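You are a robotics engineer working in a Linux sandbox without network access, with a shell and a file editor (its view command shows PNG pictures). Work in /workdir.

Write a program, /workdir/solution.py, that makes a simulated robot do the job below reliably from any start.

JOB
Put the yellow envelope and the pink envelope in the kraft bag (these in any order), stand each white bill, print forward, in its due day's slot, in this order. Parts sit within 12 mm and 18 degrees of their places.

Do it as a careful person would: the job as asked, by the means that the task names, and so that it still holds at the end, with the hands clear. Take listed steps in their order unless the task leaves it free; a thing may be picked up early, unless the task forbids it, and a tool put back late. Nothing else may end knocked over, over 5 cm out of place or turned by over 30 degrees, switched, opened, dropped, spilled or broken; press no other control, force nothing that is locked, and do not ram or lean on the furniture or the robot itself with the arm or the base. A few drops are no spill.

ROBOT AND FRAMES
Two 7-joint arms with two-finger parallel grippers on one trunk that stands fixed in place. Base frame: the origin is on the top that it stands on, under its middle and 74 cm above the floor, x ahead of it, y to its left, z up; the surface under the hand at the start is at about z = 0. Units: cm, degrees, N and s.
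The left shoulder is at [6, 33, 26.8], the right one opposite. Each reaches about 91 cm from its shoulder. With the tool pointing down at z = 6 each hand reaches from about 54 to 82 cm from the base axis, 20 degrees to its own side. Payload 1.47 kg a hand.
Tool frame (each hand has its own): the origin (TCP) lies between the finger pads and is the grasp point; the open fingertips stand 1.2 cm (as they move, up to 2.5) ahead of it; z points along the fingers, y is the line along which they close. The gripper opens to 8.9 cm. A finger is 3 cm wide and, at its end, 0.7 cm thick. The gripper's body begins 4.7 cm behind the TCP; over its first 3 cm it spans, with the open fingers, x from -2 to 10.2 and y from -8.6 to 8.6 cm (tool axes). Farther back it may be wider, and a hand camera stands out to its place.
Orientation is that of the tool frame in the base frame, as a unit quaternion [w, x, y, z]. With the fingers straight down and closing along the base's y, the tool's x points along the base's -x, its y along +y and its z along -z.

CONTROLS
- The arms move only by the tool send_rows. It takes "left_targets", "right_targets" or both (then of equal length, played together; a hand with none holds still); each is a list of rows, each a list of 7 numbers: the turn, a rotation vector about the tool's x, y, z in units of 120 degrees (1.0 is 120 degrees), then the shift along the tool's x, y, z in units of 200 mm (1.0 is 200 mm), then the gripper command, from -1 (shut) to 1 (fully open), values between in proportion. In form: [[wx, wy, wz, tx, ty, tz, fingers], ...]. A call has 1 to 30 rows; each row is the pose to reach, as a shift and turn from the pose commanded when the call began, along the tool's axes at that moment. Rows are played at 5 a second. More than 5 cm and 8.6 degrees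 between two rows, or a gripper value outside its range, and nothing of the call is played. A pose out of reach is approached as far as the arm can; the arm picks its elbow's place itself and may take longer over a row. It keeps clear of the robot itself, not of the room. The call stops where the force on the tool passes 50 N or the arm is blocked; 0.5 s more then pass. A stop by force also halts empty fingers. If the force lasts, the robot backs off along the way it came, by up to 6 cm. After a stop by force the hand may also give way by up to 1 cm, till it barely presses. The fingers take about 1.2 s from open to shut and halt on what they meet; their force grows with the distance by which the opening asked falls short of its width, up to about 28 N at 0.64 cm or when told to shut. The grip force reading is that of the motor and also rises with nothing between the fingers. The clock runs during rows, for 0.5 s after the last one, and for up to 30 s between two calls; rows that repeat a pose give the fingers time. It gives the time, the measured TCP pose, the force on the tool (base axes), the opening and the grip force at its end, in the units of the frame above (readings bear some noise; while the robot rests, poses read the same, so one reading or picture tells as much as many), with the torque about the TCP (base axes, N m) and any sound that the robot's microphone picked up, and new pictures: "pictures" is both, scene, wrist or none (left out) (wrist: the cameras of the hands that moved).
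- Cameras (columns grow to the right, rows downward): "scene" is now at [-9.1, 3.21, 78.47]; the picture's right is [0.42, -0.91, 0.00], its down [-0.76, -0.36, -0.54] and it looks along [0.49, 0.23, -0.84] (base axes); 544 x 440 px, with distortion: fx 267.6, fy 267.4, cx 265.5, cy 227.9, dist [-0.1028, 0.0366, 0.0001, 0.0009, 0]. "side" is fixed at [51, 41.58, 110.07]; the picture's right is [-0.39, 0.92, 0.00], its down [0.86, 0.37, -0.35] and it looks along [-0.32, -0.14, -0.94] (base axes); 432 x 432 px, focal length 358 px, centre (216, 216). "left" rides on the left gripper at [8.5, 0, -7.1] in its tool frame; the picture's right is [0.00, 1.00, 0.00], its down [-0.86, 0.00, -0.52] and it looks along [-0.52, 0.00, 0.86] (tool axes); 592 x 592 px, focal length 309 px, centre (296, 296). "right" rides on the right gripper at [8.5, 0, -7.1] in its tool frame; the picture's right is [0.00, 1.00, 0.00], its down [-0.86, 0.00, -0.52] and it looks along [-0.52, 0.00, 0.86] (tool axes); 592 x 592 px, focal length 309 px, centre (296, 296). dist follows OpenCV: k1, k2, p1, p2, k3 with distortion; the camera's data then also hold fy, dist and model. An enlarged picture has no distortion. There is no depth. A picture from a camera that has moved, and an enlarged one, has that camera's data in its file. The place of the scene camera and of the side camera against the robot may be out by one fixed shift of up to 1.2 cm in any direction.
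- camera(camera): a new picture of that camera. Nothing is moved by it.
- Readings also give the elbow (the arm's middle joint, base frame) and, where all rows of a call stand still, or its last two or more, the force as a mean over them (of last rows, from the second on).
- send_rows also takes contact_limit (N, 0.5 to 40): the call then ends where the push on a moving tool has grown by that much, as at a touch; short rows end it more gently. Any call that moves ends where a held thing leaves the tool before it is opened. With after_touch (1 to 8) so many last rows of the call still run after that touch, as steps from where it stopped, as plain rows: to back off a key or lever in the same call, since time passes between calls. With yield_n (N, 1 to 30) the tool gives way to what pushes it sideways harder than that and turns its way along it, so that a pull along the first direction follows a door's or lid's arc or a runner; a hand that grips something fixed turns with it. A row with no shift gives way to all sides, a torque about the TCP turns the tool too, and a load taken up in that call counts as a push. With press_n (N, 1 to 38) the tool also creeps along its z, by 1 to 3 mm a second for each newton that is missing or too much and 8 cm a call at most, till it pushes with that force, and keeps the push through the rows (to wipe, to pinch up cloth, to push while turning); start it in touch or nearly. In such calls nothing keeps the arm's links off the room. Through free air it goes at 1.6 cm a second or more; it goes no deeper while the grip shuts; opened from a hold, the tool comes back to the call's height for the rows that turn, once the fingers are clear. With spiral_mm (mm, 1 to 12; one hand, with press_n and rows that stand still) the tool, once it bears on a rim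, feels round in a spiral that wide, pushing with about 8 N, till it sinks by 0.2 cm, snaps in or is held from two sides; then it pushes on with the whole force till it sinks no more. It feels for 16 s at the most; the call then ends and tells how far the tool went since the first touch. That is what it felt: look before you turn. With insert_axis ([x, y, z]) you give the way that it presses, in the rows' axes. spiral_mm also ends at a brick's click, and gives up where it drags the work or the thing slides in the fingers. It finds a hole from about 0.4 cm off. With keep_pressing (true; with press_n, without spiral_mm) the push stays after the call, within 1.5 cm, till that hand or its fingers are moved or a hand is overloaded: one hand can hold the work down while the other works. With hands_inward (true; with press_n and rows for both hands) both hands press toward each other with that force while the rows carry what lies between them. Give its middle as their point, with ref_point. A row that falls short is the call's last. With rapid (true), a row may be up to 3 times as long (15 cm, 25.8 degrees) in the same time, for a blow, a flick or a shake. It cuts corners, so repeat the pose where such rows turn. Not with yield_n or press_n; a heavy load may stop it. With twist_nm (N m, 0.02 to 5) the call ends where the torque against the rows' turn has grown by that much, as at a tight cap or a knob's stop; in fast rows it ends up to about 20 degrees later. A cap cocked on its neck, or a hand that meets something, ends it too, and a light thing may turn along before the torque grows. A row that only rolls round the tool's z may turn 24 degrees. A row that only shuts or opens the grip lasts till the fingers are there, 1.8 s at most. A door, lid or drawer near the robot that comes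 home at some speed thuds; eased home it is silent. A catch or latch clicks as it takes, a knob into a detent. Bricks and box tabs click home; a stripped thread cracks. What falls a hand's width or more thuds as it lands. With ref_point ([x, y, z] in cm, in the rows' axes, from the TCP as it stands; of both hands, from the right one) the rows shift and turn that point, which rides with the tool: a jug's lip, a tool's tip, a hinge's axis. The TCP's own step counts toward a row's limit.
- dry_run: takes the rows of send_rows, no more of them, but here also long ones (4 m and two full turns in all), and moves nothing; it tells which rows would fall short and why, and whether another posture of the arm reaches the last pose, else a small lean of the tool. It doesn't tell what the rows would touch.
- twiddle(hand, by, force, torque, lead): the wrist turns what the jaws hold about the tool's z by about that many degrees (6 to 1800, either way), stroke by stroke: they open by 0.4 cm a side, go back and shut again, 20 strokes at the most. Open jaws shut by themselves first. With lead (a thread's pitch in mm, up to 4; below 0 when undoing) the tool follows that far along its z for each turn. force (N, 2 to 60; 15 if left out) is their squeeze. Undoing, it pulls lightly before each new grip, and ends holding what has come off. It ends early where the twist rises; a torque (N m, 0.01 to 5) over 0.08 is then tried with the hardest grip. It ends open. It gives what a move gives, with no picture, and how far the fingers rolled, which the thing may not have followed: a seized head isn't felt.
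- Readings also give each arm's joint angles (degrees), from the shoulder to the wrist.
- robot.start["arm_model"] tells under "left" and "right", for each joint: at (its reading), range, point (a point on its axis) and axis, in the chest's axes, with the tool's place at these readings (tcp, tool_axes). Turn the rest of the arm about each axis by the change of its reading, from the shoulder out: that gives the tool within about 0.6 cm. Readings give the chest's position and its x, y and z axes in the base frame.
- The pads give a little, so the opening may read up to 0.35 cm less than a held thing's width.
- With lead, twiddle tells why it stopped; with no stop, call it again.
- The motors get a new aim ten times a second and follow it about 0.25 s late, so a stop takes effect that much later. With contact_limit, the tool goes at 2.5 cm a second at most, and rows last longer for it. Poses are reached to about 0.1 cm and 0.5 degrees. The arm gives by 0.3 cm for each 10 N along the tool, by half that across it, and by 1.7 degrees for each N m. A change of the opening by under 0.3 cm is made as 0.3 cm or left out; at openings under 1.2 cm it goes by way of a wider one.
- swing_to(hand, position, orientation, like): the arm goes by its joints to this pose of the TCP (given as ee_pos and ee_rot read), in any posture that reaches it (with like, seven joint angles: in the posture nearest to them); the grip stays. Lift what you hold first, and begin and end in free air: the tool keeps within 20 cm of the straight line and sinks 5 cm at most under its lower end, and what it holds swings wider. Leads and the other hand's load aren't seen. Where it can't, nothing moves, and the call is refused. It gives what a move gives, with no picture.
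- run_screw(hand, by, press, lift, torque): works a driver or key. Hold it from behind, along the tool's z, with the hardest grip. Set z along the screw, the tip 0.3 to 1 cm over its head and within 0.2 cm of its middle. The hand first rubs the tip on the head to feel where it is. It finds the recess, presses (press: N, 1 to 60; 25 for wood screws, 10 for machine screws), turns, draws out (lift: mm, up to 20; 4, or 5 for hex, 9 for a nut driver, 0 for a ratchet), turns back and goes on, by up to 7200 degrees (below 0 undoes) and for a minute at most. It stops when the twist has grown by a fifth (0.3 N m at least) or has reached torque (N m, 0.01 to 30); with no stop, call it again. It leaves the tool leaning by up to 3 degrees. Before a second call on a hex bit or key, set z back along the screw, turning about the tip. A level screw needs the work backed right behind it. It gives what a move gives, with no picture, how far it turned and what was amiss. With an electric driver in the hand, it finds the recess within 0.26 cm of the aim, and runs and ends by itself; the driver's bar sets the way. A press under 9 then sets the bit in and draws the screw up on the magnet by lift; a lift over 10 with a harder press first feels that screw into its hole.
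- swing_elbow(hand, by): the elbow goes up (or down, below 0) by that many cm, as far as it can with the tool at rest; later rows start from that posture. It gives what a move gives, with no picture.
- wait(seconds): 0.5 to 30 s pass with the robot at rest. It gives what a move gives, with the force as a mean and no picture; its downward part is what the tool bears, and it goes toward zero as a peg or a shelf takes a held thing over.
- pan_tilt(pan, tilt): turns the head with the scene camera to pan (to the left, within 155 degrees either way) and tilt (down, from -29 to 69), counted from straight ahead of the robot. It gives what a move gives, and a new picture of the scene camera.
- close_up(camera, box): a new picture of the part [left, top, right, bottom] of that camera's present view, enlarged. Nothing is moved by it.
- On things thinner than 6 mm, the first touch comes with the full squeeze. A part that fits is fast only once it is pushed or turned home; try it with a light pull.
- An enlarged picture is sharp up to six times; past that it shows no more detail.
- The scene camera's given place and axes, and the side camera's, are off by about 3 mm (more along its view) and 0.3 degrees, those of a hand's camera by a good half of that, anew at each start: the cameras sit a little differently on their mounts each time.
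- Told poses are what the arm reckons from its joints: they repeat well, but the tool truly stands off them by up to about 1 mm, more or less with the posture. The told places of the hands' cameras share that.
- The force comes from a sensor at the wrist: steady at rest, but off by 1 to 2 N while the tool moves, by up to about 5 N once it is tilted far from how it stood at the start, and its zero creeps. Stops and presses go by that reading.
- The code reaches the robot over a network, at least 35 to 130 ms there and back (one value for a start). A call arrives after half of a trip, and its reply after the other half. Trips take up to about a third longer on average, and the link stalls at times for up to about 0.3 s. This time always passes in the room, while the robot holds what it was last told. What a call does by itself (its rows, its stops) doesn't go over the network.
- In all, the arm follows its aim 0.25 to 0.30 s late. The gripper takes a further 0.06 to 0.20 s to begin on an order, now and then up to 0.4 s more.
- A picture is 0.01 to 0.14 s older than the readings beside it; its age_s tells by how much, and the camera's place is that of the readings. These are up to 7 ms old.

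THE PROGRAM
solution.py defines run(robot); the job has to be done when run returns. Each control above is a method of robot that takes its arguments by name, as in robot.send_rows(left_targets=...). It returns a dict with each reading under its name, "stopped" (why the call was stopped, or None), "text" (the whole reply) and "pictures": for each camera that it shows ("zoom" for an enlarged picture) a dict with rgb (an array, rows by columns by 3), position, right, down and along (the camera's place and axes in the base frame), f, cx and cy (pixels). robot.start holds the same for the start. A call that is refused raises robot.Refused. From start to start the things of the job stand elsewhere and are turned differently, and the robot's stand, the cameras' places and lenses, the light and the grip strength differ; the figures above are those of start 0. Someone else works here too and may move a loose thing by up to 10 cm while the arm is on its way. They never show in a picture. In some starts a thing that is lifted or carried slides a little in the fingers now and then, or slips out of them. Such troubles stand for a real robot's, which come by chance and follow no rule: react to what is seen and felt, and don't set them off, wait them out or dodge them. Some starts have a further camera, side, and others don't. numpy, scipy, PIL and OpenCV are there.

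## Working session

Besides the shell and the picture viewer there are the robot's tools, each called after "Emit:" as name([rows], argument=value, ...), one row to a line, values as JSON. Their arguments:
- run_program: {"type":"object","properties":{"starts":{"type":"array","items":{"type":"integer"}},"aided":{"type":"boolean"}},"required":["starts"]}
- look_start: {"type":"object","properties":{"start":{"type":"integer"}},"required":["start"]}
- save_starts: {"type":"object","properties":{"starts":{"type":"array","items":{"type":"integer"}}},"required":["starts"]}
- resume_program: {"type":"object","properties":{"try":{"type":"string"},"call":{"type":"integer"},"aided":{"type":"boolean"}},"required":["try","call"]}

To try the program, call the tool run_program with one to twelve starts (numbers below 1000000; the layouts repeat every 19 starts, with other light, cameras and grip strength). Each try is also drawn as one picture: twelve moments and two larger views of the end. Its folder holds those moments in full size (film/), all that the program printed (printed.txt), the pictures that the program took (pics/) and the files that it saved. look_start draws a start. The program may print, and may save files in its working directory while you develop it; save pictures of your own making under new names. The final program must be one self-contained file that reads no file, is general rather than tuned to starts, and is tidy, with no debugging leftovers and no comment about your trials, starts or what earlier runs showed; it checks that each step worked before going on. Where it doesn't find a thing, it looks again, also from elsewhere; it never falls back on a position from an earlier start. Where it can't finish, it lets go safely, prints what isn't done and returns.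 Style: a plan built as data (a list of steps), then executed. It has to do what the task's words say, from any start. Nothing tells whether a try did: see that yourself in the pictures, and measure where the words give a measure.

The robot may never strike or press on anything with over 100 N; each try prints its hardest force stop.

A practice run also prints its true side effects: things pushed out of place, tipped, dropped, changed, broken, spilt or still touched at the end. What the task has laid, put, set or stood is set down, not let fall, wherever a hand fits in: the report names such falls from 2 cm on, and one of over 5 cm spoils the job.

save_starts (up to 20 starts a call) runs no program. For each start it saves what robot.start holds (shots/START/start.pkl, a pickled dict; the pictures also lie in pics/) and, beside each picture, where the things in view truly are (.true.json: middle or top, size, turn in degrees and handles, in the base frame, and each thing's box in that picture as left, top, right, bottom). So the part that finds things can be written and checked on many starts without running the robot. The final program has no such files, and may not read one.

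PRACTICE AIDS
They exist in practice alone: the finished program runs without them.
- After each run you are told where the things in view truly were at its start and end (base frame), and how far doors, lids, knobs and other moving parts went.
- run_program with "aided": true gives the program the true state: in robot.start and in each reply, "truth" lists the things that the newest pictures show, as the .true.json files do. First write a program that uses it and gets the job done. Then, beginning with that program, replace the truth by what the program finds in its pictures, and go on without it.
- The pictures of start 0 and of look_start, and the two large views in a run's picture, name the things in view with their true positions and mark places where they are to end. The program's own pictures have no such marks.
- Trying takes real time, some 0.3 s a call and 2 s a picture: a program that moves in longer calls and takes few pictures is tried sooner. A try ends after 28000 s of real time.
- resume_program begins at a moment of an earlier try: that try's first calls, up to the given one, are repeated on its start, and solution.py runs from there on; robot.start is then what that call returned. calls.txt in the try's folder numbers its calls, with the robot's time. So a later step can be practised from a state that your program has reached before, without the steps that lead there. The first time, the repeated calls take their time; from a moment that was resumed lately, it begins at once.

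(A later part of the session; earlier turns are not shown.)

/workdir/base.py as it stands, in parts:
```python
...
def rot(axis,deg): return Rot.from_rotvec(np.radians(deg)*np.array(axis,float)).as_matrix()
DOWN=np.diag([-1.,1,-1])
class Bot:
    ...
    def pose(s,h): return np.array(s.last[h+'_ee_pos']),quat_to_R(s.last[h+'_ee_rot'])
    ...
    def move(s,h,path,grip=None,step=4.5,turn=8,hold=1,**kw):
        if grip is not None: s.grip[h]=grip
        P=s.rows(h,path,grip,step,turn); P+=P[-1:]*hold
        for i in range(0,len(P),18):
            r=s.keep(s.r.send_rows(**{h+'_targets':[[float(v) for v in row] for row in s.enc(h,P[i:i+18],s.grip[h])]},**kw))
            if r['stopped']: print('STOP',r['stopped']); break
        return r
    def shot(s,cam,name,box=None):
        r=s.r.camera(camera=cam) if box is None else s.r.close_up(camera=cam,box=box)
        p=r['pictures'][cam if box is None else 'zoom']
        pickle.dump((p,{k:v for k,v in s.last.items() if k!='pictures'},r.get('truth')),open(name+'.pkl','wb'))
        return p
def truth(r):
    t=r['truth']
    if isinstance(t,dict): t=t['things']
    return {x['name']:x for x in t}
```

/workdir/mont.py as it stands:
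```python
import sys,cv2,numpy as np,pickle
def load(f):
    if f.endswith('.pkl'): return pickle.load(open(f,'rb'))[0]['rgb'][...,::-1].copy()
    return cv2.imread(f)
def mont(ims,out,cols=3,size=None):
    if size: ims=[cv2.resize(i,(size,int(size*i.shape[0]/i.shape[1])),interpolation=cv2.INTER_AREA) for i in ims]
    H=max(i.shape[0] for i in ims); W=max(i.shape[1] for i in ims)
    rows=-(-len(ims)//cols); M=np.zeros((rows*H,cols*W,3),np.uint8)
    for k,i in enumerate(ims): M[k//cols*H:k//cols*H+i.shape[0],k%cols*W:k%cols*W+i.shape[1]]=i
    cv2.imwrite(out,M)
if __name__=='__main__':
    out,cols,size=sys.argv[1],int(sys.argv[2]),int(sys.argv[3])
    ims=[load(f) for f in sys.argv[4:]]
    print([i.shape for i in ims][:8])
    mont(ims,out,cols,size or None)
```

View /workdir/my/m.png

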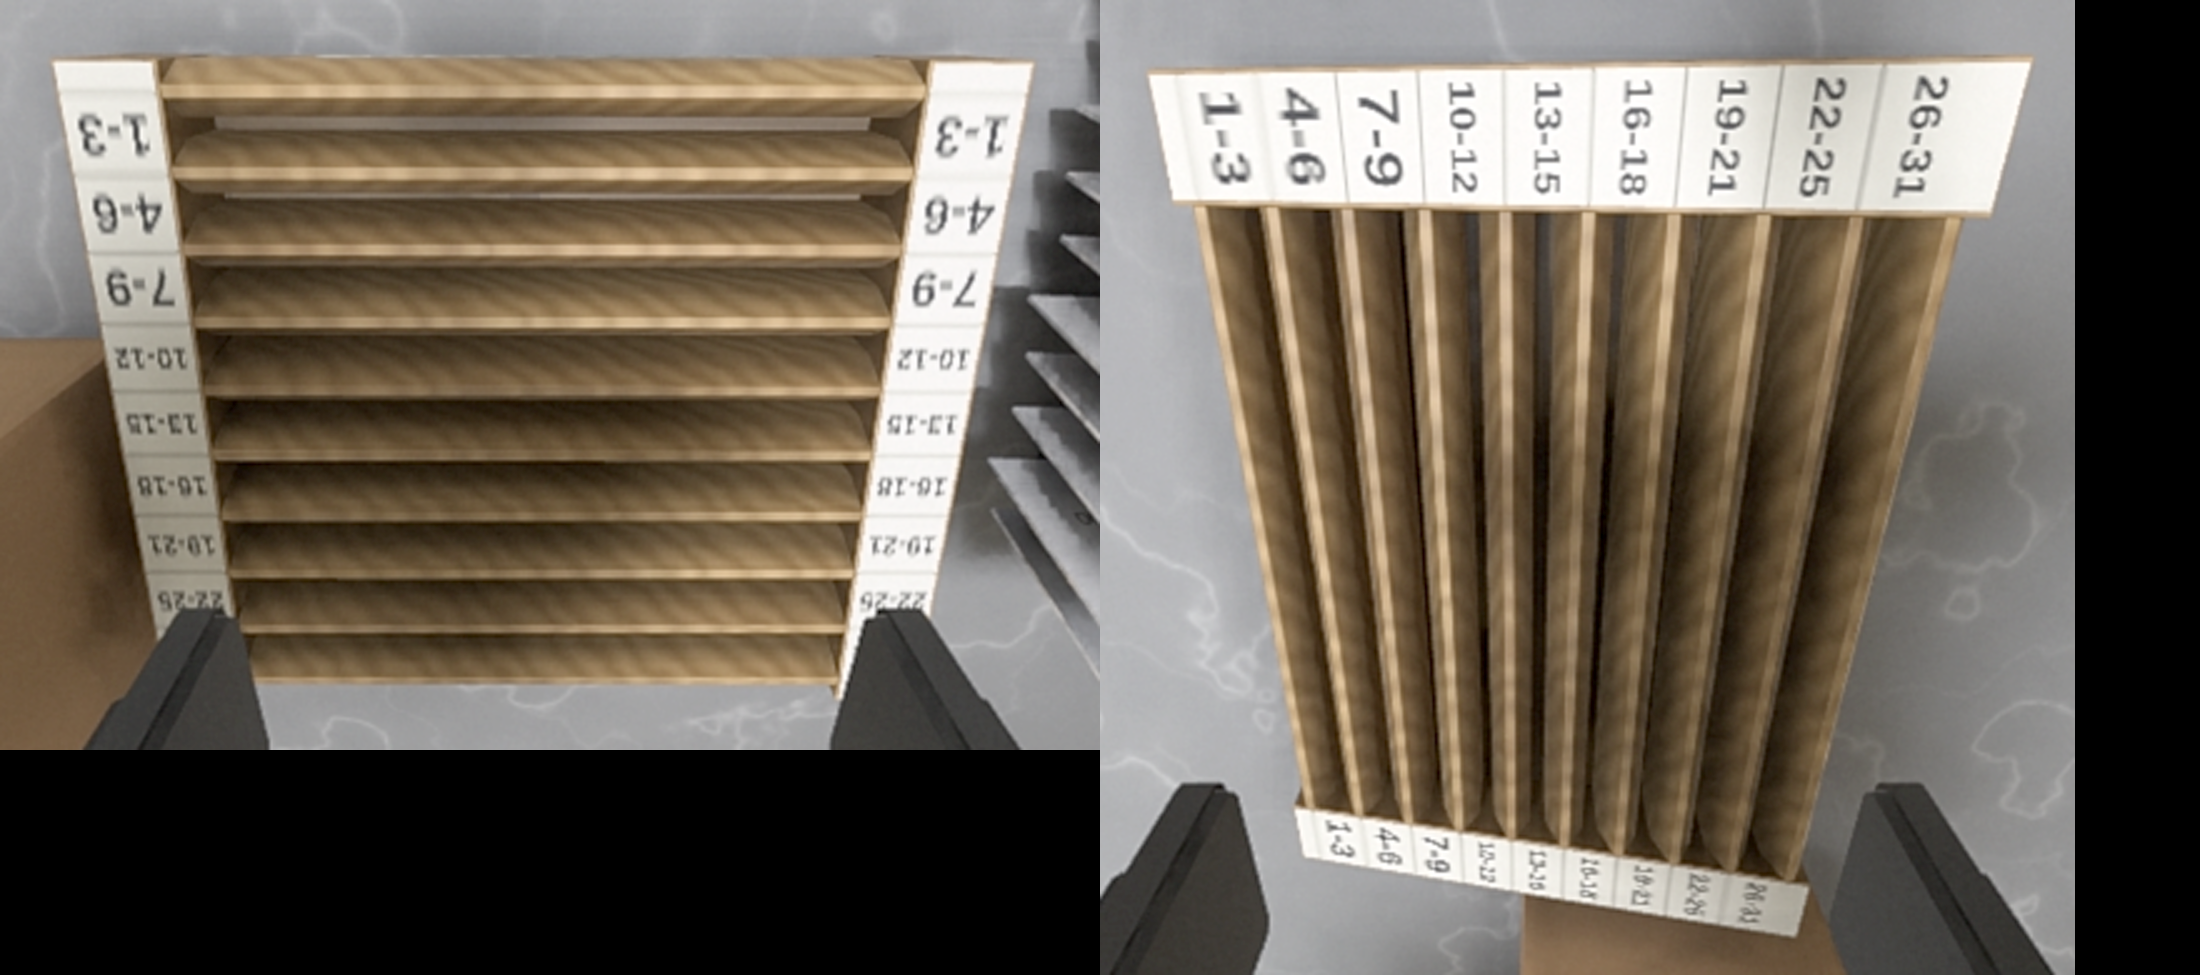

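View /workdir/my/m2.png

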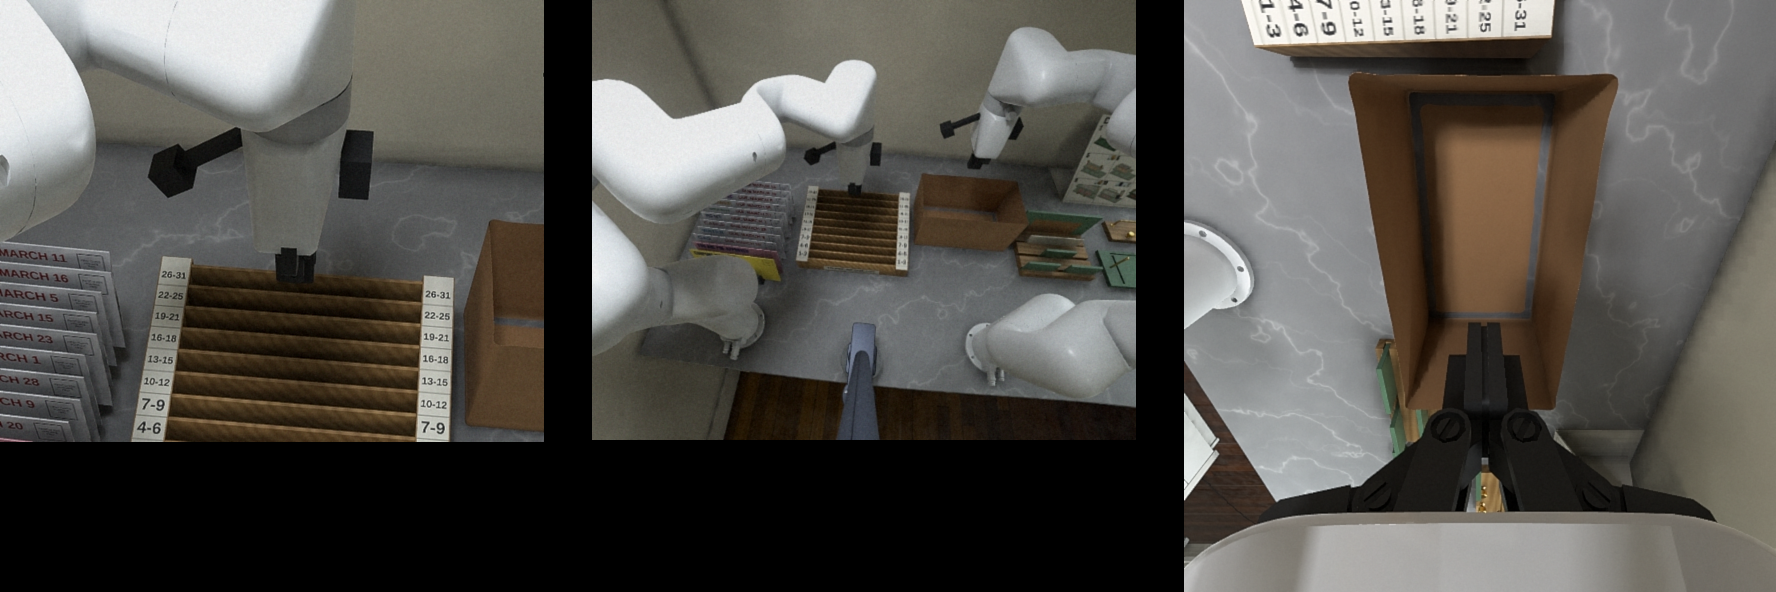

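```bash
cd /workdir; cat >> base.py <<'E'
CAM_P=np.array([8.5,0,-7.1]); CAM_R=np.array([[0,1,0],[-0.8572,0,-0.515],[-0.515,0,0.8572]]).T
def tool_for_cam(pos,along,down):
    a=np.array(along,float); a/=np.linalg.norm(a); d=np.array(down,float); d-=a*(a@d); d/=np.linalg.norm(d)
    C=np.array([np.cross(d,a),d,a]).T; R=C@CAM_R.T; R=Rot.from_matrix(R).as_matrix()
    return np.array(pos)-R@CAM_P,R
E
cat base.py > solution.py; cat >> solution.py <<'E'
def run(robot):
    b=Bot(robot); T=truth(robot.start)
    org=np.array(T['bill organizer']['centre']); hol=np.array(T['letter holder']['centre']); bag=np.array(T['kraft bag']['centre'])
    for k,dx in enumerate(np.arange(-16,13,2.)):
        r=b.move('right',[tool_for_cam([org[0]+dx,org[1],32],[0.0,0,-1],[1,0,0])],hold=3)
        b.shot('right','e%02d'%k,[296-150,30,296+150,330])
    print(r['text'])
    Rr=rot([0,0,1],-90)@DOWN
    b.move('right',[([org[0],org[1]-22,32],DOWN)])
    b.move('left',[([org[0],org[1]+8,30],DOWN)])
    r=b.move('right',[tool_for_cam([org[0]+2,org[1]-16,34],[0,1,-0.5],[0,0,1])],hold=3) ; print(r['text'])
    b.shot('right','f0')
    for g in (-0.7,-1):
        b.move('left',[([org[0],org[1]+8,30],DOWN)],grip=g,hold=6)
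        b.shot('right','f%d'%(abs(g)*100))
    b.move('left',[([org[0],org[1]+8,30],Rr)],grip=-0.7,hold=6)
    b.shot('right','fr')
    b.shot('scene','fs',[170,80,290,200])
    b.shot('side','fd')
E
```

```text
(no output)
```

Emit:
run_program(starts=[3], aided=true)

```text
start 3: the program ran to its end; ended at 40 s after 42 calls; force stops 0; side effects: junk bag is still touched; picture: runs/003_start3/film.png
truly, at the start (base frame, cm): yellow envelope middle [20.3, 36.8, 6.4], turned -92.0 degrees; kraft bag middle [42.8, -27.5, 6.4]; pink envelope middle [22.5, 36.4, 6.8], turned -92.0 degrees; rent bill middle [31.3, 36.8, 8.4], turned -92.0 degrees; phone bill middle [37.9, 36.5, 9.6], turned -92.0 degrees; water bill middle [26.9, 36.4, 7.6], turned -92.0 degrees; dentist bill middle [42.3, 36.5, 10.4], turned -92.0 degrees; power bill middle [35.7, 36.5, 9.2], turned -92.0 degrees; gym bill middle [40.1, 35.9, 10.0], turned -92.0 degrees; gas bill middle [24.7, 37.0, 7.2], turned -92.0 degrees; insurance bill middle [33.5, 36.1, 8.8], turned -92.0 degrees; cable bill middle [29.1, 36.5, 8.0], turned -92.0 degrees; bill organizer middle [35.8, 5.0, 5.0], turned -90.0 degrees; letter holder middle [30.7, 36.5, 4.9], turned -92.0 degrees
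truly, at the end (base frame, cm): yellow envelope middle [20.3, 36.8, 6.4], turned -92.0 degrees; kraft bag middle [43.5, -27.0, 6.3]; pink envelope middle [22.5, 36.4, 6.8], turned -92.0 degrees; rent bill middle [31.3, 36.8, 8.4], turned -92.0 degrees; phone bill middle [37.9, 36.5, 9.6], turned -92.0 degrees; water bill middle [26.9, 36.4, 7.6], turned -92.0 degrees; dentist bill middle [42.3, 36.5, 10.4], turned -92.0 degrees; power bill middle [35.7, 36.5, 9.2], turned -92.0 degrees; gym bill middle [40.1, 35.9, 10.0], turned -92.0 degrees; gas bill middle [24.7, 37.0, 7.2], turned -92.0 degrees; insurance bill middle [33.5, 36.1, 8.8], turned -92.0 degrees; cable bill middle [29.1, 36.5, 8.0], turned -92.0 degrees; bill organizer middle [35.8, 5.0, 5.0], turned -90.0 degrees; letter holder middle [30.7, 36.5, 4.9], turned -92.0 degrees
time: 22.4
left_ee_pos: [30.05, 44.12, 39.87]
left_ee_rot: [-0.001, 0.001, 1.0, -0.001]
left_wrist_force: [0.1, 0.1, -0.1]
left_moment: [-0.02, 0.01, 0.0]
left_gripper_width: 8.87
left_grasp_force: 0.1
left_joint angles: [-52.7, -41.1, 16.0, 121.7, 10.6, 98.2, 140.9]
left_elbow: [-2.22, 19.8, 52.22]
right_ee_pos: [50.94, 4.96, 21.66]
right_ee_rot: [-0.263, 0.0, 0.965, 0.001]
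right_wrist_force: [-1.4, -1.1, -0.2]
right_moment: [0.15, -0.16, -0.09]
right_gripper_width: 8.87
right_grasp_force: 0.1
right_joint angles: [32.1, 63.9, 1.3, 20.6, 17.5, 120.5, -141.4]
right_elbow: [30.2, -17.69, 34.99]
right hand out of reach, approached as far as the arm can: row 1 (row 1: the arm is stretched; short by 0.5 cm and 0.0 degrees)
right joints allow a turn about the tool's z of: [320.0, -30.0]
chest position: [-0.02, -0.02, 26.79]
chest axes: [[1.0, 0.0, 0.0], [0.0, 1.0, 0.0], [0.0, 0.0, 1.0]]
head pan, tilt: [5.2, 58.3]
time: 31.2
left_ee_pos: [35.84, 13.04, 29.93]
left_ee_rot: [-0.001, 0.0, 1.0, -0.001]
left_wrist_force: [0.2, 0.1, 0.1]
left_mean force: [0.09, 0.06, 0.07]
left_moment: [-0.01, 0.03, 0.0]
left_gripper_width: 8.87
left_grasp_force: 0.0
left_joint angles: [-54.7, -62.4, 53.7, 123.4, 46.7, 100.6, 168.5]
left_elbow: [-4.7, 10.59, 43.06]
right_ee_pos: [37.73, 0.03, 32.58]
right_ee_rot: [0.198, -0.679, 0.679, 0.197]
right_wrist_force: [0.4, 0.1, 0.2]
right_mean force: [0.85, -0.64, -0.09]
right_moment: [-0.02, 0.04, 0.0]
right_gripper_width: 8.87
right_grasp_force: 0.0
right_joint angles: [151.8, -102.3, -45.4, 123.5, -77.6, 101.4, -175.1]
right_elbow: [33.7, -43.61, 24.21]
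right joints allow a turn about the tool's z of: [360.0, 0.0]
chest position: [-0.02, -0.02, 26.79]
chest axes: [[1.0, 0.0, 0.0], [0.0, 1.0, 0.0], [0.0, 0.0, 1.0]]
head pan, tilt: [5.2, 58.3]
```

```bash
cd /workdir/runs/003_start3; python3 ../../mont.py ../../my/m.png 3 0 e01.pkl e05.pkl e09.pkl f0.pkl f70.pkl fr.pkl
python3 - <<'E'
import pickle,numpy as np,cv2
# photo-consistency in the x-z plane
P=[pickle.load(open('e%02d.pkl'%k,'rb'))[0] for k in range(15)]
xs=np.arange(22,50,0.02); zs=np.arange(11,-0.5,-0.02)
X,Z=np.meshgrid(xs,zs); V=[]
for p in P:
    g=p['rgb'].astype(np.float32).mean(2); acc=[]
    for y in np.linspace(0,10,21):
        d=np.stack([X,X*0+y,Z],-1)-p['position']
        u=d@p['right']/(d@p['along'])*p['f']+p['cx']-.5; v=d@p['down']/(d@p['along'])*p['f']+p['cy']-.5
        acc.append(cv2.remap(g,u.astype(np.float32),v.astype(np.float32),cv2.INTER_LINEAR,borderMode=cv2.BORDER_CONSTANT,borderValue=np.nan))
    V.append(np.mean(acc,0))
V=np.array(V)
G=np.abs(np.gradient(np.log(V+5),axis=2))
G=np.nan_to_num(G); im=np.clip(G.max(0)/0.06,0,1)**0.7*0.5+np.clip(G.mean(0)/0.02,0,1)*0.5
im=cv2.cvtColor((im*255).astype(np.uint8),cv2.COLOR_GRAY2BGR)
for x in range(22,50): cv2.line(im,(int((x-22)/0.02),0),(int((x-22)/0.02),8),(0,255,255)); cv2.putText(im,str(x),(int((x-22)/0.02),22),0,0.4,(0,255,255))
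for z in range(0,11): cv2.line(im,(0,int((11-z)/0.02)),(8,int((11-z)/0.02)),(0,255,255)); cv2.putText(im,str(z),(10,int((11-z)/0.02)),0,0.4,(0,255,255))
cv2.imwrite('../../my/m2.png',cv2.resize(im,None,fx=1.4,fy=1.4))
E
```

```text
[(592, 592, 3), (592, 592, 3), (592, 592, 3), (592, 592, 3), (592, 592, 3), (592, 592, 3)]
```

View /workdir/my/m.png

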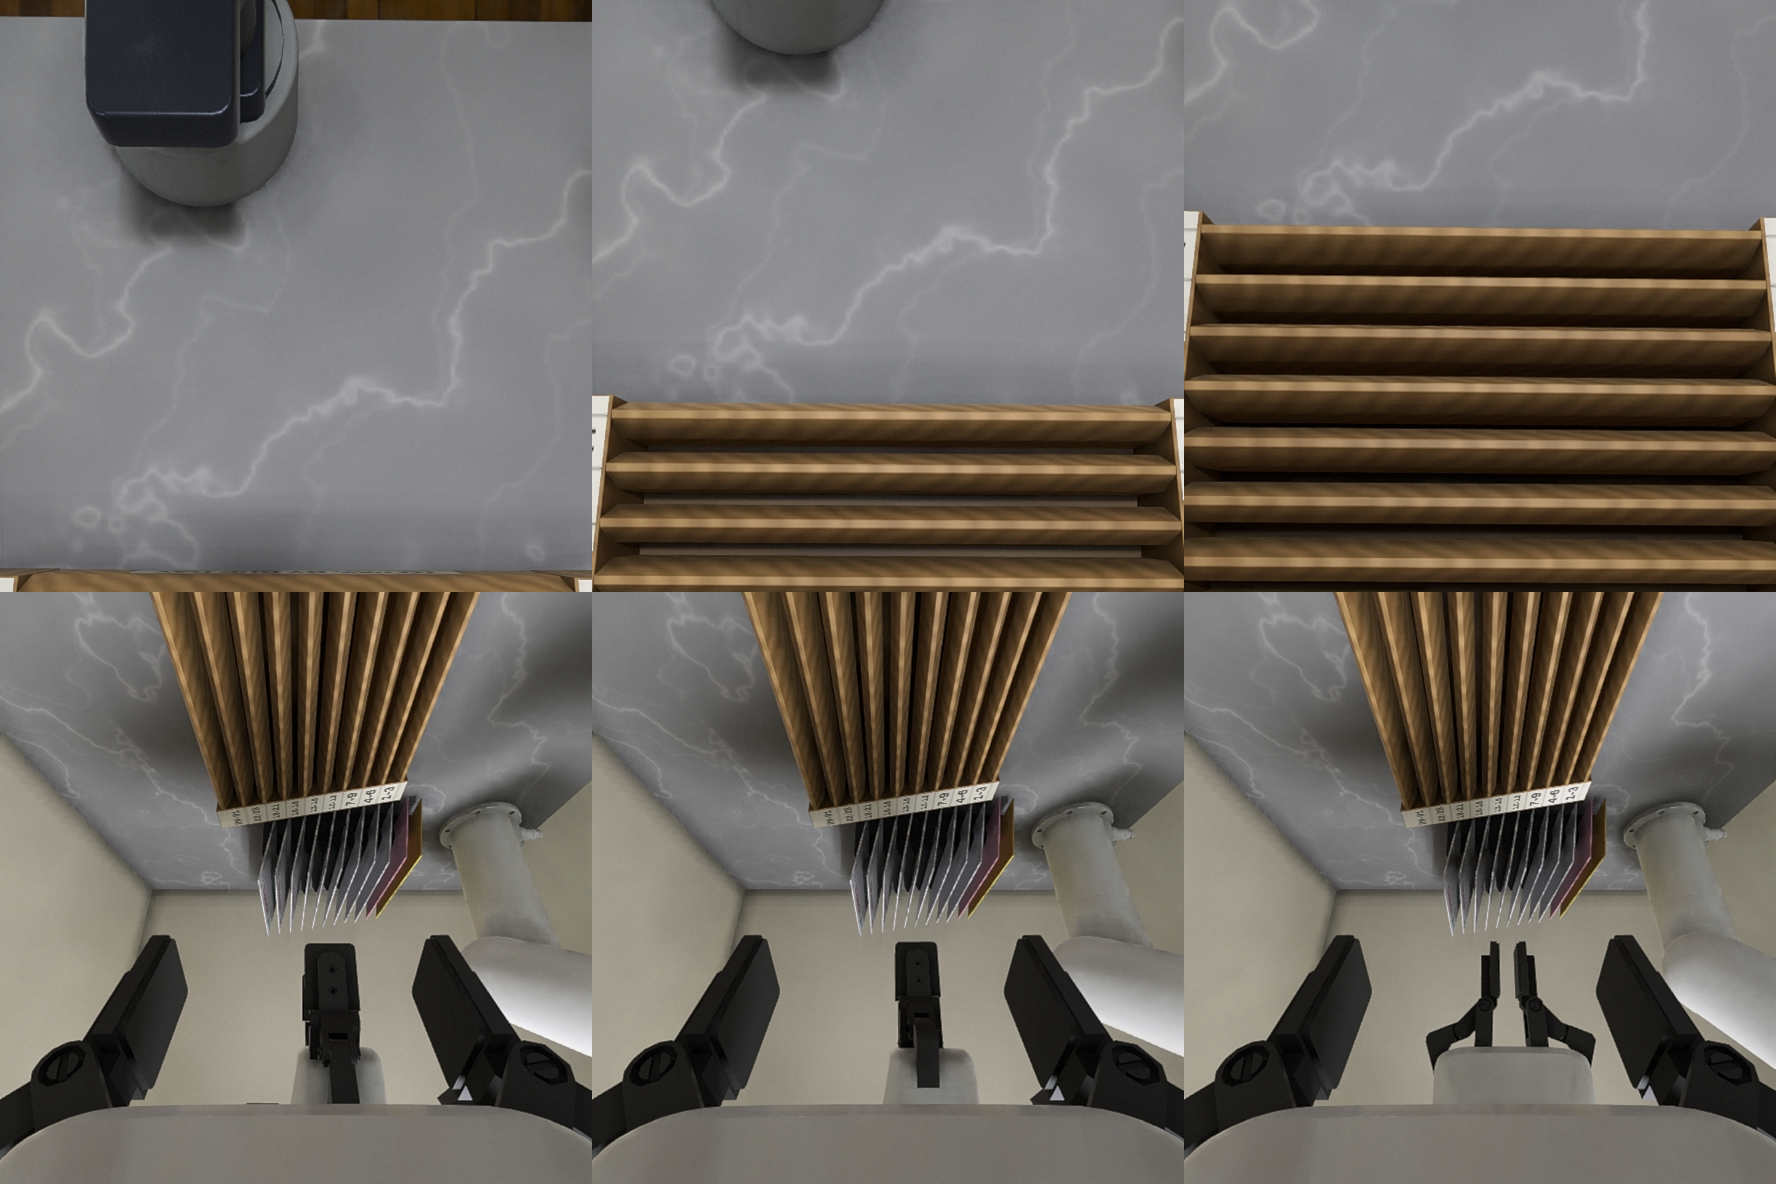

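View /workdir/my/m2.png

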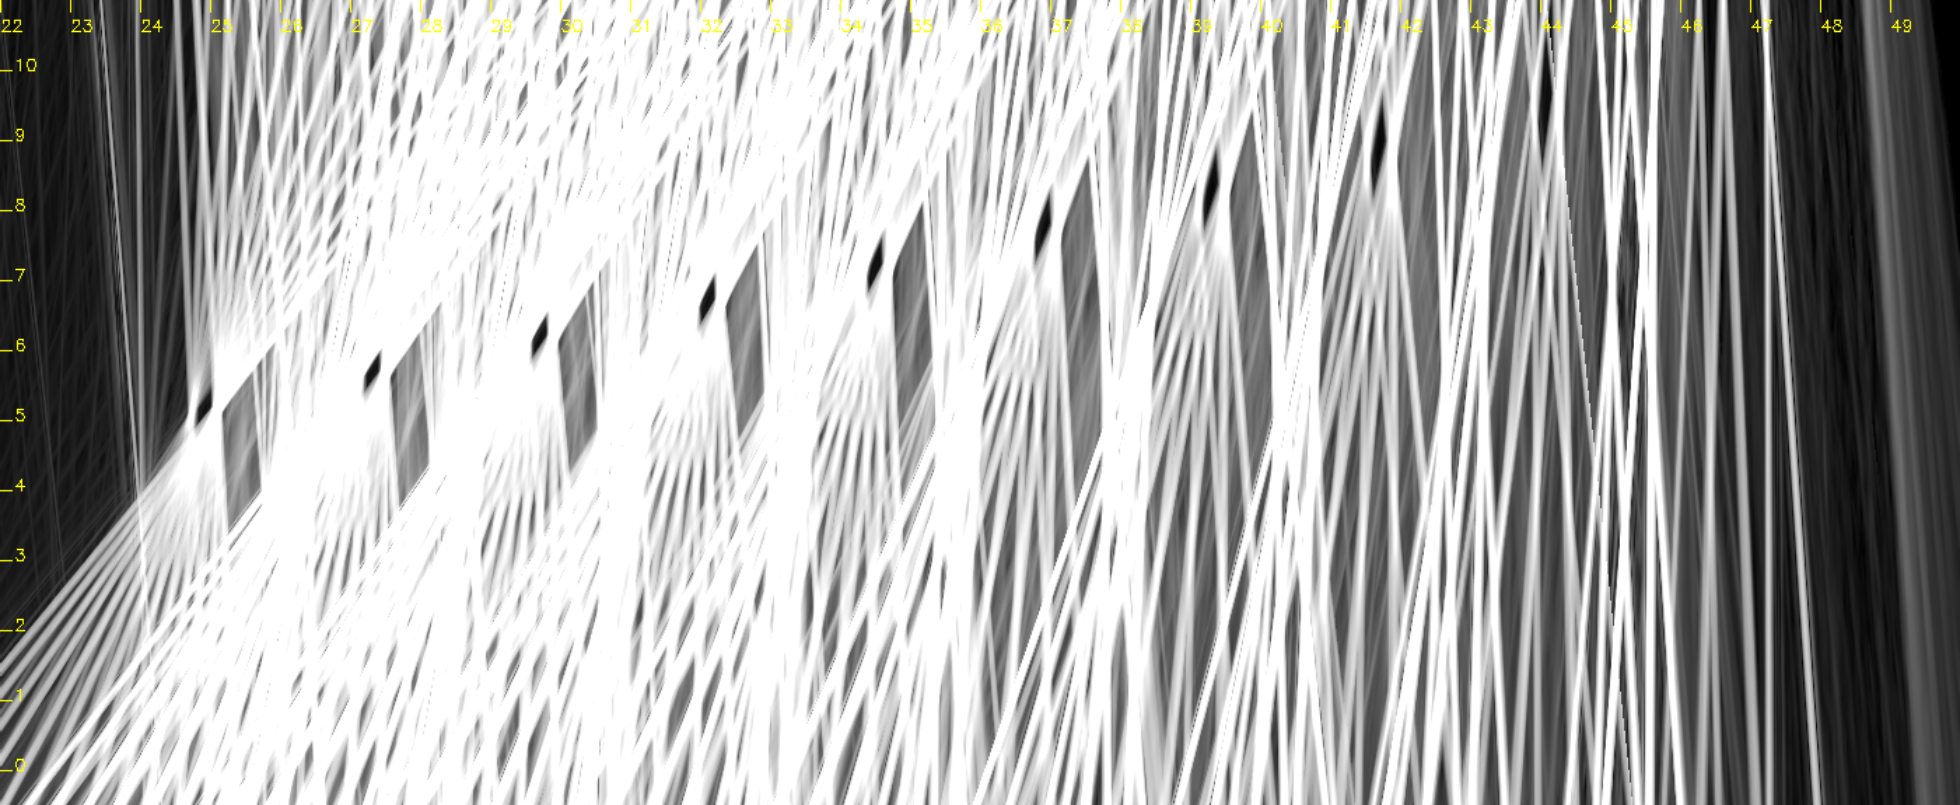

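```bash
cd /workdir; cat >> base.py <<'E'
def env_frame(t):
    yaw=t['yaw']+90; Rz=rot([0,0,1],yaw)
    F=Rz@rot([0,1,0],t['tilt'])
    return np.array(t['centre']),F   # columns n,u,w
def tool_of(F): return np.array([F[:,1],F[:,0],-F[:,2]]).T
def brief(r,h): return f"t={r['time']} p={r[h+'_ee_pos']} F={r[h+'_wrist_force']} w={r[h+'_gripper_width']} g={r[h+'_grasp_force']} q={r[h+'_joint angles']} e={r[h+'_elbow']} stop={r['stopped']}"
def gcmd(w): return w/8.9*2-1
E
cat base.py > solution.py; cat >> solution.py <<'E'
def run(robot):
    b=Bot(robot); T=truth(robot.start)
    org=np.array(T['bill organizer']['centre']); bag=np.array(T['kraft bag']['centre'])
    Rr=rot([0,0,1],-90)@DOWN
    b.move('right',[([org[0],org[1]-32,36],DOWN)])
    for k,n in enumerate(['rent','phone','water','dentist','power','gym','gas','insurance','cable']):
        n+=' bill'
        c,F=env_frame(T[n]); R=tool_of(F); w=F[:,2]; top=c+5.25*w
        b.move('left',[(top+w*12,R)],grip=gcmd(1.2),hold=3)
        if k<2: b.shot('left','pre%d'%k)
        r=b.move('left',[(top+w*3.5,R)]); r=b.move('left',[(top,R)],contact_limit=5); print(n,'down',brief(r,'left'))
        if k<2: b.shot('left','in%d'%k)
        r=b.move('left',[(top,R)],grip=-1); print('  shut',brief(r,'left'))
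        r=b.move('left',[(top+w*(29-top[2]),R)]); print('  up',brief(r,'left'),truth(r).get(n))
        lean=[0,0,0,4,4,4,8,8,8][k]
        F2=rot([0,1,0],lean); R2=tool_of(F2); w2=F2[:,2]
        piv=np.array([org[0]-9.7+2.4*k,org[1],2.2+0.5*k])
        r=b.move('left',[(piv+w2*(28-piv[2]),R2)]); 
        if k<3: b.shot('left','car%d'%k); b.shot('scene','cars%d'%k,[180,110,330,260])
        r=b.move('left',[(piv+w2*15,R2)]); print('  over',brief(r,'left'),truth(r).get(n))
        r=b.move('left',[(piv+w2*7,R2)],contact_limit=3); print('  in',brief(r,'left'),truth(r).get(n))
        p,_=b.pose('left')
        r=b.move('left',[(p+w2*0.1,R2)]); r=b.move('left',[(p+w2*0.1,R2)],grip=gcmd(1.2)); print('  open',brief(r,'left'),truth(r).get(n))
        r=b.move('left',[(p+w2*(27-p[2]),R2)]); print('  out',truth(r).get(n))
        if k in(2,8): b.shot('left','done%d'%k)
    print(r['text'])
    b.move('left',[([org[0],org[1]+25,36],Rr)]); b.shot('scene','end',[180,130,330,280])
E
```

```text
(no output)
```

Emit:
run_program(starts=[3], aided=true)

```text
start 3: the program ran to its end; ended at 180 s after 114 calls; force stops 0; side effects: none; picture: runs/004_start3/film.png
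truly, at the start (base frame, cm): yellow envelope middle [20.3, 36.8, 6.4], turned -92.0 degrees; kraft bag middle [42.8, -27.5, 6.4]; pink envelope middle [22.5, 36.4, 6.8], turned -92.0 degrees; rent bill middle [31.3, 36.8, 8.4], turned -92.0 degrees; phone bill middle [37.9, 36.5, 9.6], turned -92.0 degrees; water bill middle [26.9, 36.4, 7.6], turned -92.0 degrees; dentist bill middle [42.3, 36.5, 10.4], turned -92.0 degrees; power bill middle [35.7, 36.5, 9.2], turned -92.0 degrees; gym bill middle [40.1, 35.9, 10.0], turned -92.0 degrees; gas bill middle [24.7, 37.0, 7.2], turned -92.0 degrees; insurance bill middle [33.5, 36.1, 8.8], turned -92.0 degrees; cable bill middle [29.1, 36.5, 8.0], turned -92.0 degrees; bill organizer middle [35.8, 5.0, 5.0], turned -90.0 degrees; letter holder middle [30.7, 36.5, 4.9], turned -92.0 degrees
truly, at the end (base frame, cm): yellow envelope middle [20.4, 36.8, 6.4], turned -92.0 degrees; kraft bag middle [42.8, -27.5, 6.4]; pink envelope middle [22.6, 36.4, 6.8], turned -92.0 degrees; rent bill middle [25.5, 5.0, 6.4], turned -90.0 degrees; phone bill middle [27.9, 4.9, 6.9], turned -90.0 degrees; water bill middle [31.7, 5.0, 7.4], turned -90.0 degrees; dentist bill middle [33.9, 5.0, 7.9], turned -90.0 degrees; power bill middle [36.2, 4.9, 8.4], turned -90.0 degrees; gym bill middle [38.6, 5.0, 8.9], turned -90.0 degrees; gas bill middle [41.3, 4.9, 9.4], turned -90.0 degrees; insurance bill middle [43.7, 4.9, 9.9], turned -90.0 degrees; cable bill middle [46.0, 4.9, 10.4], turned -90.0 degrees; letter holder middle [30.8, 36.5, 4.9], turned -92.0 degrees; short upright middle [28.9, -50.2, 3.6], turned -90.0 degrees; bill organizer middle [35.8, 5.0, 5.0], turned -90.0 degrees; top panel middle [42.7, -56.5, 6.6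], turned -90.0 degrees
.19] F=[-0.8, -0.5, 0.1] w=0.15 g=24.3 q=[-17.3, -30.7, 10.6, 160.0, 4.1, 60.3, 77.2] e=[-3.81, 28.9, 54.61] stop=None
  up t=167.9 p=[32.72, 36.43, 28.74] F=[-0.2, -0.4, -0.3] w=0.15 g=24.1 q=[-18.0, -33.3, 9.2, 135.4, 2.8, 87.3, 76.9] e=[-4.9, 28.6, 54.09] stop=None {'name': 'cable bill', 'centre': [31.8, 36.5, 23.6], 'size': [24.1, 0.2, 10.5], 'yaw': -92.0, 'tilt': 10, 'foot_top_z': [18.4, 28.8]}
  over t=171.5 p=[47.39, 5.05, 20.98] F=[-0.1, -0.4, -0.1] w=0.15 g=23.9 q=[-1.4, 14.3, 37.1, 104.4, -4.2, 70.6, 127.0] e=[17.37, 30.1, 54.2] stop=None {'name': 'cable bill', 'centre': [46.7, 5.0, 15.8], 'size': [24.1, 0.2, 10.5], 'yaw': -90.0, 'tilt': 8, 'foot_top_z': [10.5, 21.1]}
STOP stopped in row 2 (left hand): the force on the tool changed by as much as was asked; the commanded pose now lies on the row's line, as far along as the tool got
  in t=174.7 p=[46.53, 4.96, 15.59] F=[0.0, -0.9, 0.8] w=0.15 g=23.9 q=[-0.1, 16.6, 36.0, 110.9, -5.9, 62.3, 127.9] e=[18.39, 29.92, 53.7] stop=stopped in row 2 (left hand): the force on the tool changed by as much as was asked; the commanded pose now lies on the row's line, as far along as the tool got {'name': 'cable bill', 'centre': [45.9, 4.9, 10.4], 'size': [24.1, 0.2, 10.5], 'yaw': -90.0, 'tilt': 8, 'foot_top_z': [5.2, 15.6]}
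  open t=176.7 p=[46.57, 4.84, 15.69] F=[-0.1, -0.2, 0.1] w=1.2 g=0.1 q=[0.1, 16.7, 35.9, 110.6, -5.8, 62.6, 128.4] e=[18.5, 29.9, 53.69] stop=None {'name': 'cable bill', 'centre': [46.0, 4.9, 10.4], 'size': [24.1, 0.2, 10.5], 'yaw': -90.0, 'tilt': 9, 'foot_top_z': [5.2, 15.6]}
  out {'name': 'cable bill', 'centre': [46.0, 4.9, 10.4], 'size': [24.1, 0.2, 10.5], 'yaw': -90.0, 'tilt': 9, 'foot_top_z': [5.2, 15.6]}
time: 178.1
left_ee_pos: [48.08, 5.07, 26.92]
left_ee_rot: [-0.049, 0.705, 0.706, -0.051]
left_wrist_force: [-0.1, -0.3, -0.2]
left_moment: [0.04, -0.02, 0.0]
left_gripper_width: 1.2
left_grasp_force: 0.2
left_joint angles: [0.2, 13.3, 35.4, 95.3, -2.8, 80.3, 126.0]
left_elbow: [16.92, 29.91, 54.29]
right_ee_pos: [35.77, -27.03, 35.99]
right_ee_rot: [-0.002, 0.001, 1.0, 0.002]
right_wrist_force: [-0.1, 0.4, -0.1]
right_moment: [-0.06, -0.03, 0.0]
right_gripper_width: 8.87
right_grasp_force: 0.0
right_joint angles: [36.6, -35.5, -17.3, 125.1, -9.7, 89.2, -157.3]
right_elbow: [-3.4, -42.01, 53.6]
left joints allow a turn about the tool's z of: [340.0, -50.0]
chest position: [-0.02, -0.02, 26.79]
chest axes: [[1.0, 0.0, 0.0], [0.0, 1.0, 0.0], [0.0, 0.0, 1.0]]
head pan, tilt: [5.2, 58.3]
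```

```bash
cd /workdir/runs/004_start3; grep -E "^  (in|out|shut)|down" printed.txt | sed -e "s/'size': \[24.1, 0.2, 10.5\], //; s/stop=stopped in row [0-9]* (left hand): the force.*got/TOUCH/; s/q=\[[^]]*\] //; s/e=\[[^]]*\] //; s/'name': //" | cut -c1-220; python3 ../../mont.py ../../my/m.png 3 0 in0.pkl car1.pkl cars1.pkl done2.pkl done8.pkl end.pkl
```

```text
rent bill down t=9.3 p=[32.21, 36.82, 13.53] F=[-0.3, -0.2, 0.2] w=1.2 g=0.0 stop=None
  shut t=10.4 p=[32.22, 36.68, 13.56] F=[-0.8, -0.1, 0.2] w=0.15 g=24.1 stop=None
  in t=19.1 p=[26.14, 4.94, 11.77] F=[0.0, 0.0, 0.0] w=0.15 g=23.4 TOUCH {'rent bill', 'centre': [26.2, 4.9, 6.5], 'yaw': -90.0, 'tilt': 0, 'foot_top_z': [1.2, 11.8]}
  out {'rent bill', 'centre': [25.5, 5.0, 6.4], 'yaw': -90.0, 'tilt': 10, 'foot_top_z': [1.2, 11.6]}
phone bill down t=29.6 p=[38.95, 36.46, 15.56] F=[0.1, -0.1, 0.3] w=1.2 g=0.0 TOUCH
  shut t=30.6 p=[38.81, 36.47, 14.85] F=[-1.1, 0.1, 2.8] w=0.15 g=24.4 stop=None
  in t=39.3 p=[28.56, 4.94, 12.31] F=[-0.5, 0.4, 1.2] w=0.15 g=23.5 TOUCH {'phone bill', 'centre': [28.6, 4.8, 7.0], 'yaw': -90.0, 'tilt': 0, 'foot_top_z': [1.7, 12.2]}
  out {'phone bill', 'centre': [27.9, 4.9, 6.9], 'yaw': -90.0, 'tilt': 10, 'foot_top_z': [1.7, 12.1]}
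water bill down t=48.8 p=[27.93, 36.34, 13.54] F=[-0.2, -0.2, 0.1] w=1.2 g=0.0 TOUCH
  shut t=49.9 p=[27.95, 36.35, 13.2] F=[-2.5, -0.2, 10.5] w=0.15 g=24.1 stop=None
  in t=58.2 p=[30.94, 5.04, 13.19] F=[0.0, -0.5, 1.1] w=0.15 g=23.9 TOUCH {'water bill', 'centre': [31.0, 5.1, 7.5], 'yaw': -90.0, 'tilt': 0, 'foot_top_z': [2.2, 12.7]}
  out {'water bill', 'centre': [31.7, 5.0, 7.4], 'yaw': -90.0, 'tilt': 10, 'foot_top_z': [2.2, 12.6]}
dentist bill down t=68.7 p=[43.42, 36.46, 16.34] F=[-0.3, -0.1, 0.2] w=1.2 g=0.0 TOUCH
  shut t=69.7 p=[43.19, 36.48, 15.69] F=[-0.1, -0.5, 1.8] w=0.15 g=23.8 stop=None
  in t=77.8 p=[34.11, 5.04, 14.03] F=[-0.5, -0.2, 1.3] w=0.15 g=23.9 TOUCH {'dentist bill', 'centre': [33.8, 5.0, 8.6], 'yaw': -90.0, 'tilt': 4, 'foot_top_z': [3.3, 13.9]}
  out {'dentist bill', 'centre': [33.9, 5.0, 7.9], 'yaw': -90.0, 'tilt': 6, 'foot_top_z': [2.7, 13.2]}
power bill down t=87.5 p=[36.67, 36.5, 14.38] F=[-0.2, -0.2, 0.1] w=1.2 g=0.0 stop=None
  shut t=88.5 p=[36.62, 36.49, 14.37] F=[-1.3, -0.1, 0.9] w=0.15 g=23.8 stop=None
  in t=96.8 p=[36.43, 5.0, 13.71] F=[-0.1, -0.2, 0.8] w=0.15 g=24.2 TOUCH {'power bill', 'centre': [36.1, 4.9, 8.5], 'yaw': -90.0, 'tilt': 4, 'foot_top_z': [3.2, 13.7]}
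  out {'power bill', 'centre': [36.2, 4.9, 8.4], 'yaw': -90.0, 'tilt': 3, 'foot_top_z': [3.2, 13.7]}
gym bill down t=107.0 p=[41.0, 35.81, 15.14] F=[-0.4, -0.2, 0.2] w=1.2 g=0.0 stop=None
  shut t=108.0 p=[41.06, 35.95, 15.15] F=[-1.2, -0.3, 0.1] w=0.15 g=23.4 stop=None
  in t=116.3 p=[38.73, 4.95, 14.19] F=[0.0, -0.4, 0.4] w=0.15 g=24.2 TOUCH {'gym bill', 'centre': [38.4, 4.9, 8.9], 'yaw': -90.0, 'tilt': 4, 'foot_top_z': [3.7, 14.2]}
  out {'gym bill', 'centre': [38.6, 5.0, 8.9], 'yaw': -90.0, 'tilt': 4, 'foot_top_z': [3.7, 14.2]}
gas bill down t=125.8 p=[25.74, 36.96, 13.26] F=[0.3, -0.4, 0.8] w=1.2 g=0.1 TOUCH
  shut t=126.8 p=[25.73, 36.93, 12.45] F=[-0.5, -1.1, 3.2] w=0.15 g=23.9 stop=None
  in t=135.4 p=[41.86, 5.01, 14.67] F=[-1.1, 0.2, 1.1] w=0.15 g=23.7 TOUCH {'gas bill', 'centre': [41.2, 4.9, 9.4], 'yaw': -90.0, 'tilt': 8, 'foot_top_z': [4.2, 14.6]}
  out {'gas bill', 'centre': [41.2, 4.9, 9.4], 'yaw': -90.0, 'tilt': 9, 'foot_top_z': [4.2, 14.6]}
insurance bill down t=145.0 p=[34.49, 36.04, 14.0] F=[-0.1, -0.3, 0.2] w=1.2 g=0.0 stop=None
  shut t=146.6 p=[34.38, 36.15, 14.01] F=[0.1, -0.2, 0.1] w=0.15 g=24.3 stop=None
  in t=155.0 p=[44.13, 5.03, 15.14] F=[-0.6, -0.3, 0.7] w=0.15 g=24.2 TOUCH {'insurance bill', 'centre': [43.5, 5.0, 9.9], 'yaw': -90.0, 'tilt': 8, 'foot_top_z': [4.7, 15.1]}
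  out {'insurance bill', 'centre': [43.6, 4.9, 9.9], 'yaw': -90.0, 'tilt': 10, 'foot_top_z': [4.7, 15.1]}
cable bill down t=165.3 p=[30.0, 36.44, 13.09] F=[-0.2, -0.5, 0.1] w=1.2 g=0.0 stop=None
  shut t=166.3 p=[30.05, 36.46, 13.19] F=[-0.8, -0.5, 0.1] w=0.15 g=24.3 stop=None
  in t=174.7 p=[46.53, 4.96, 15.59] F=[0.0, -0.9, 0.8] w=0.15 g=23.9 TOUCH {'cable bill', 'centre': [45.9, 4.9, 10.4], 'yaw': -90.0, 'tilt': 8, 'foot_top_z': [5.2, 15.6]}
  out {'cable bill', 'centre': [46.0, 4.9, 10.4], 'yaw': -90.0, 'tilt': 9, 'foot_top_z': [5.2, 15.6]}
[(592, 592, 3), (592, 592, 3), (442, 544, 3), (592, 592, 3), (592, 592, 3), (442, 544, 3)]
```

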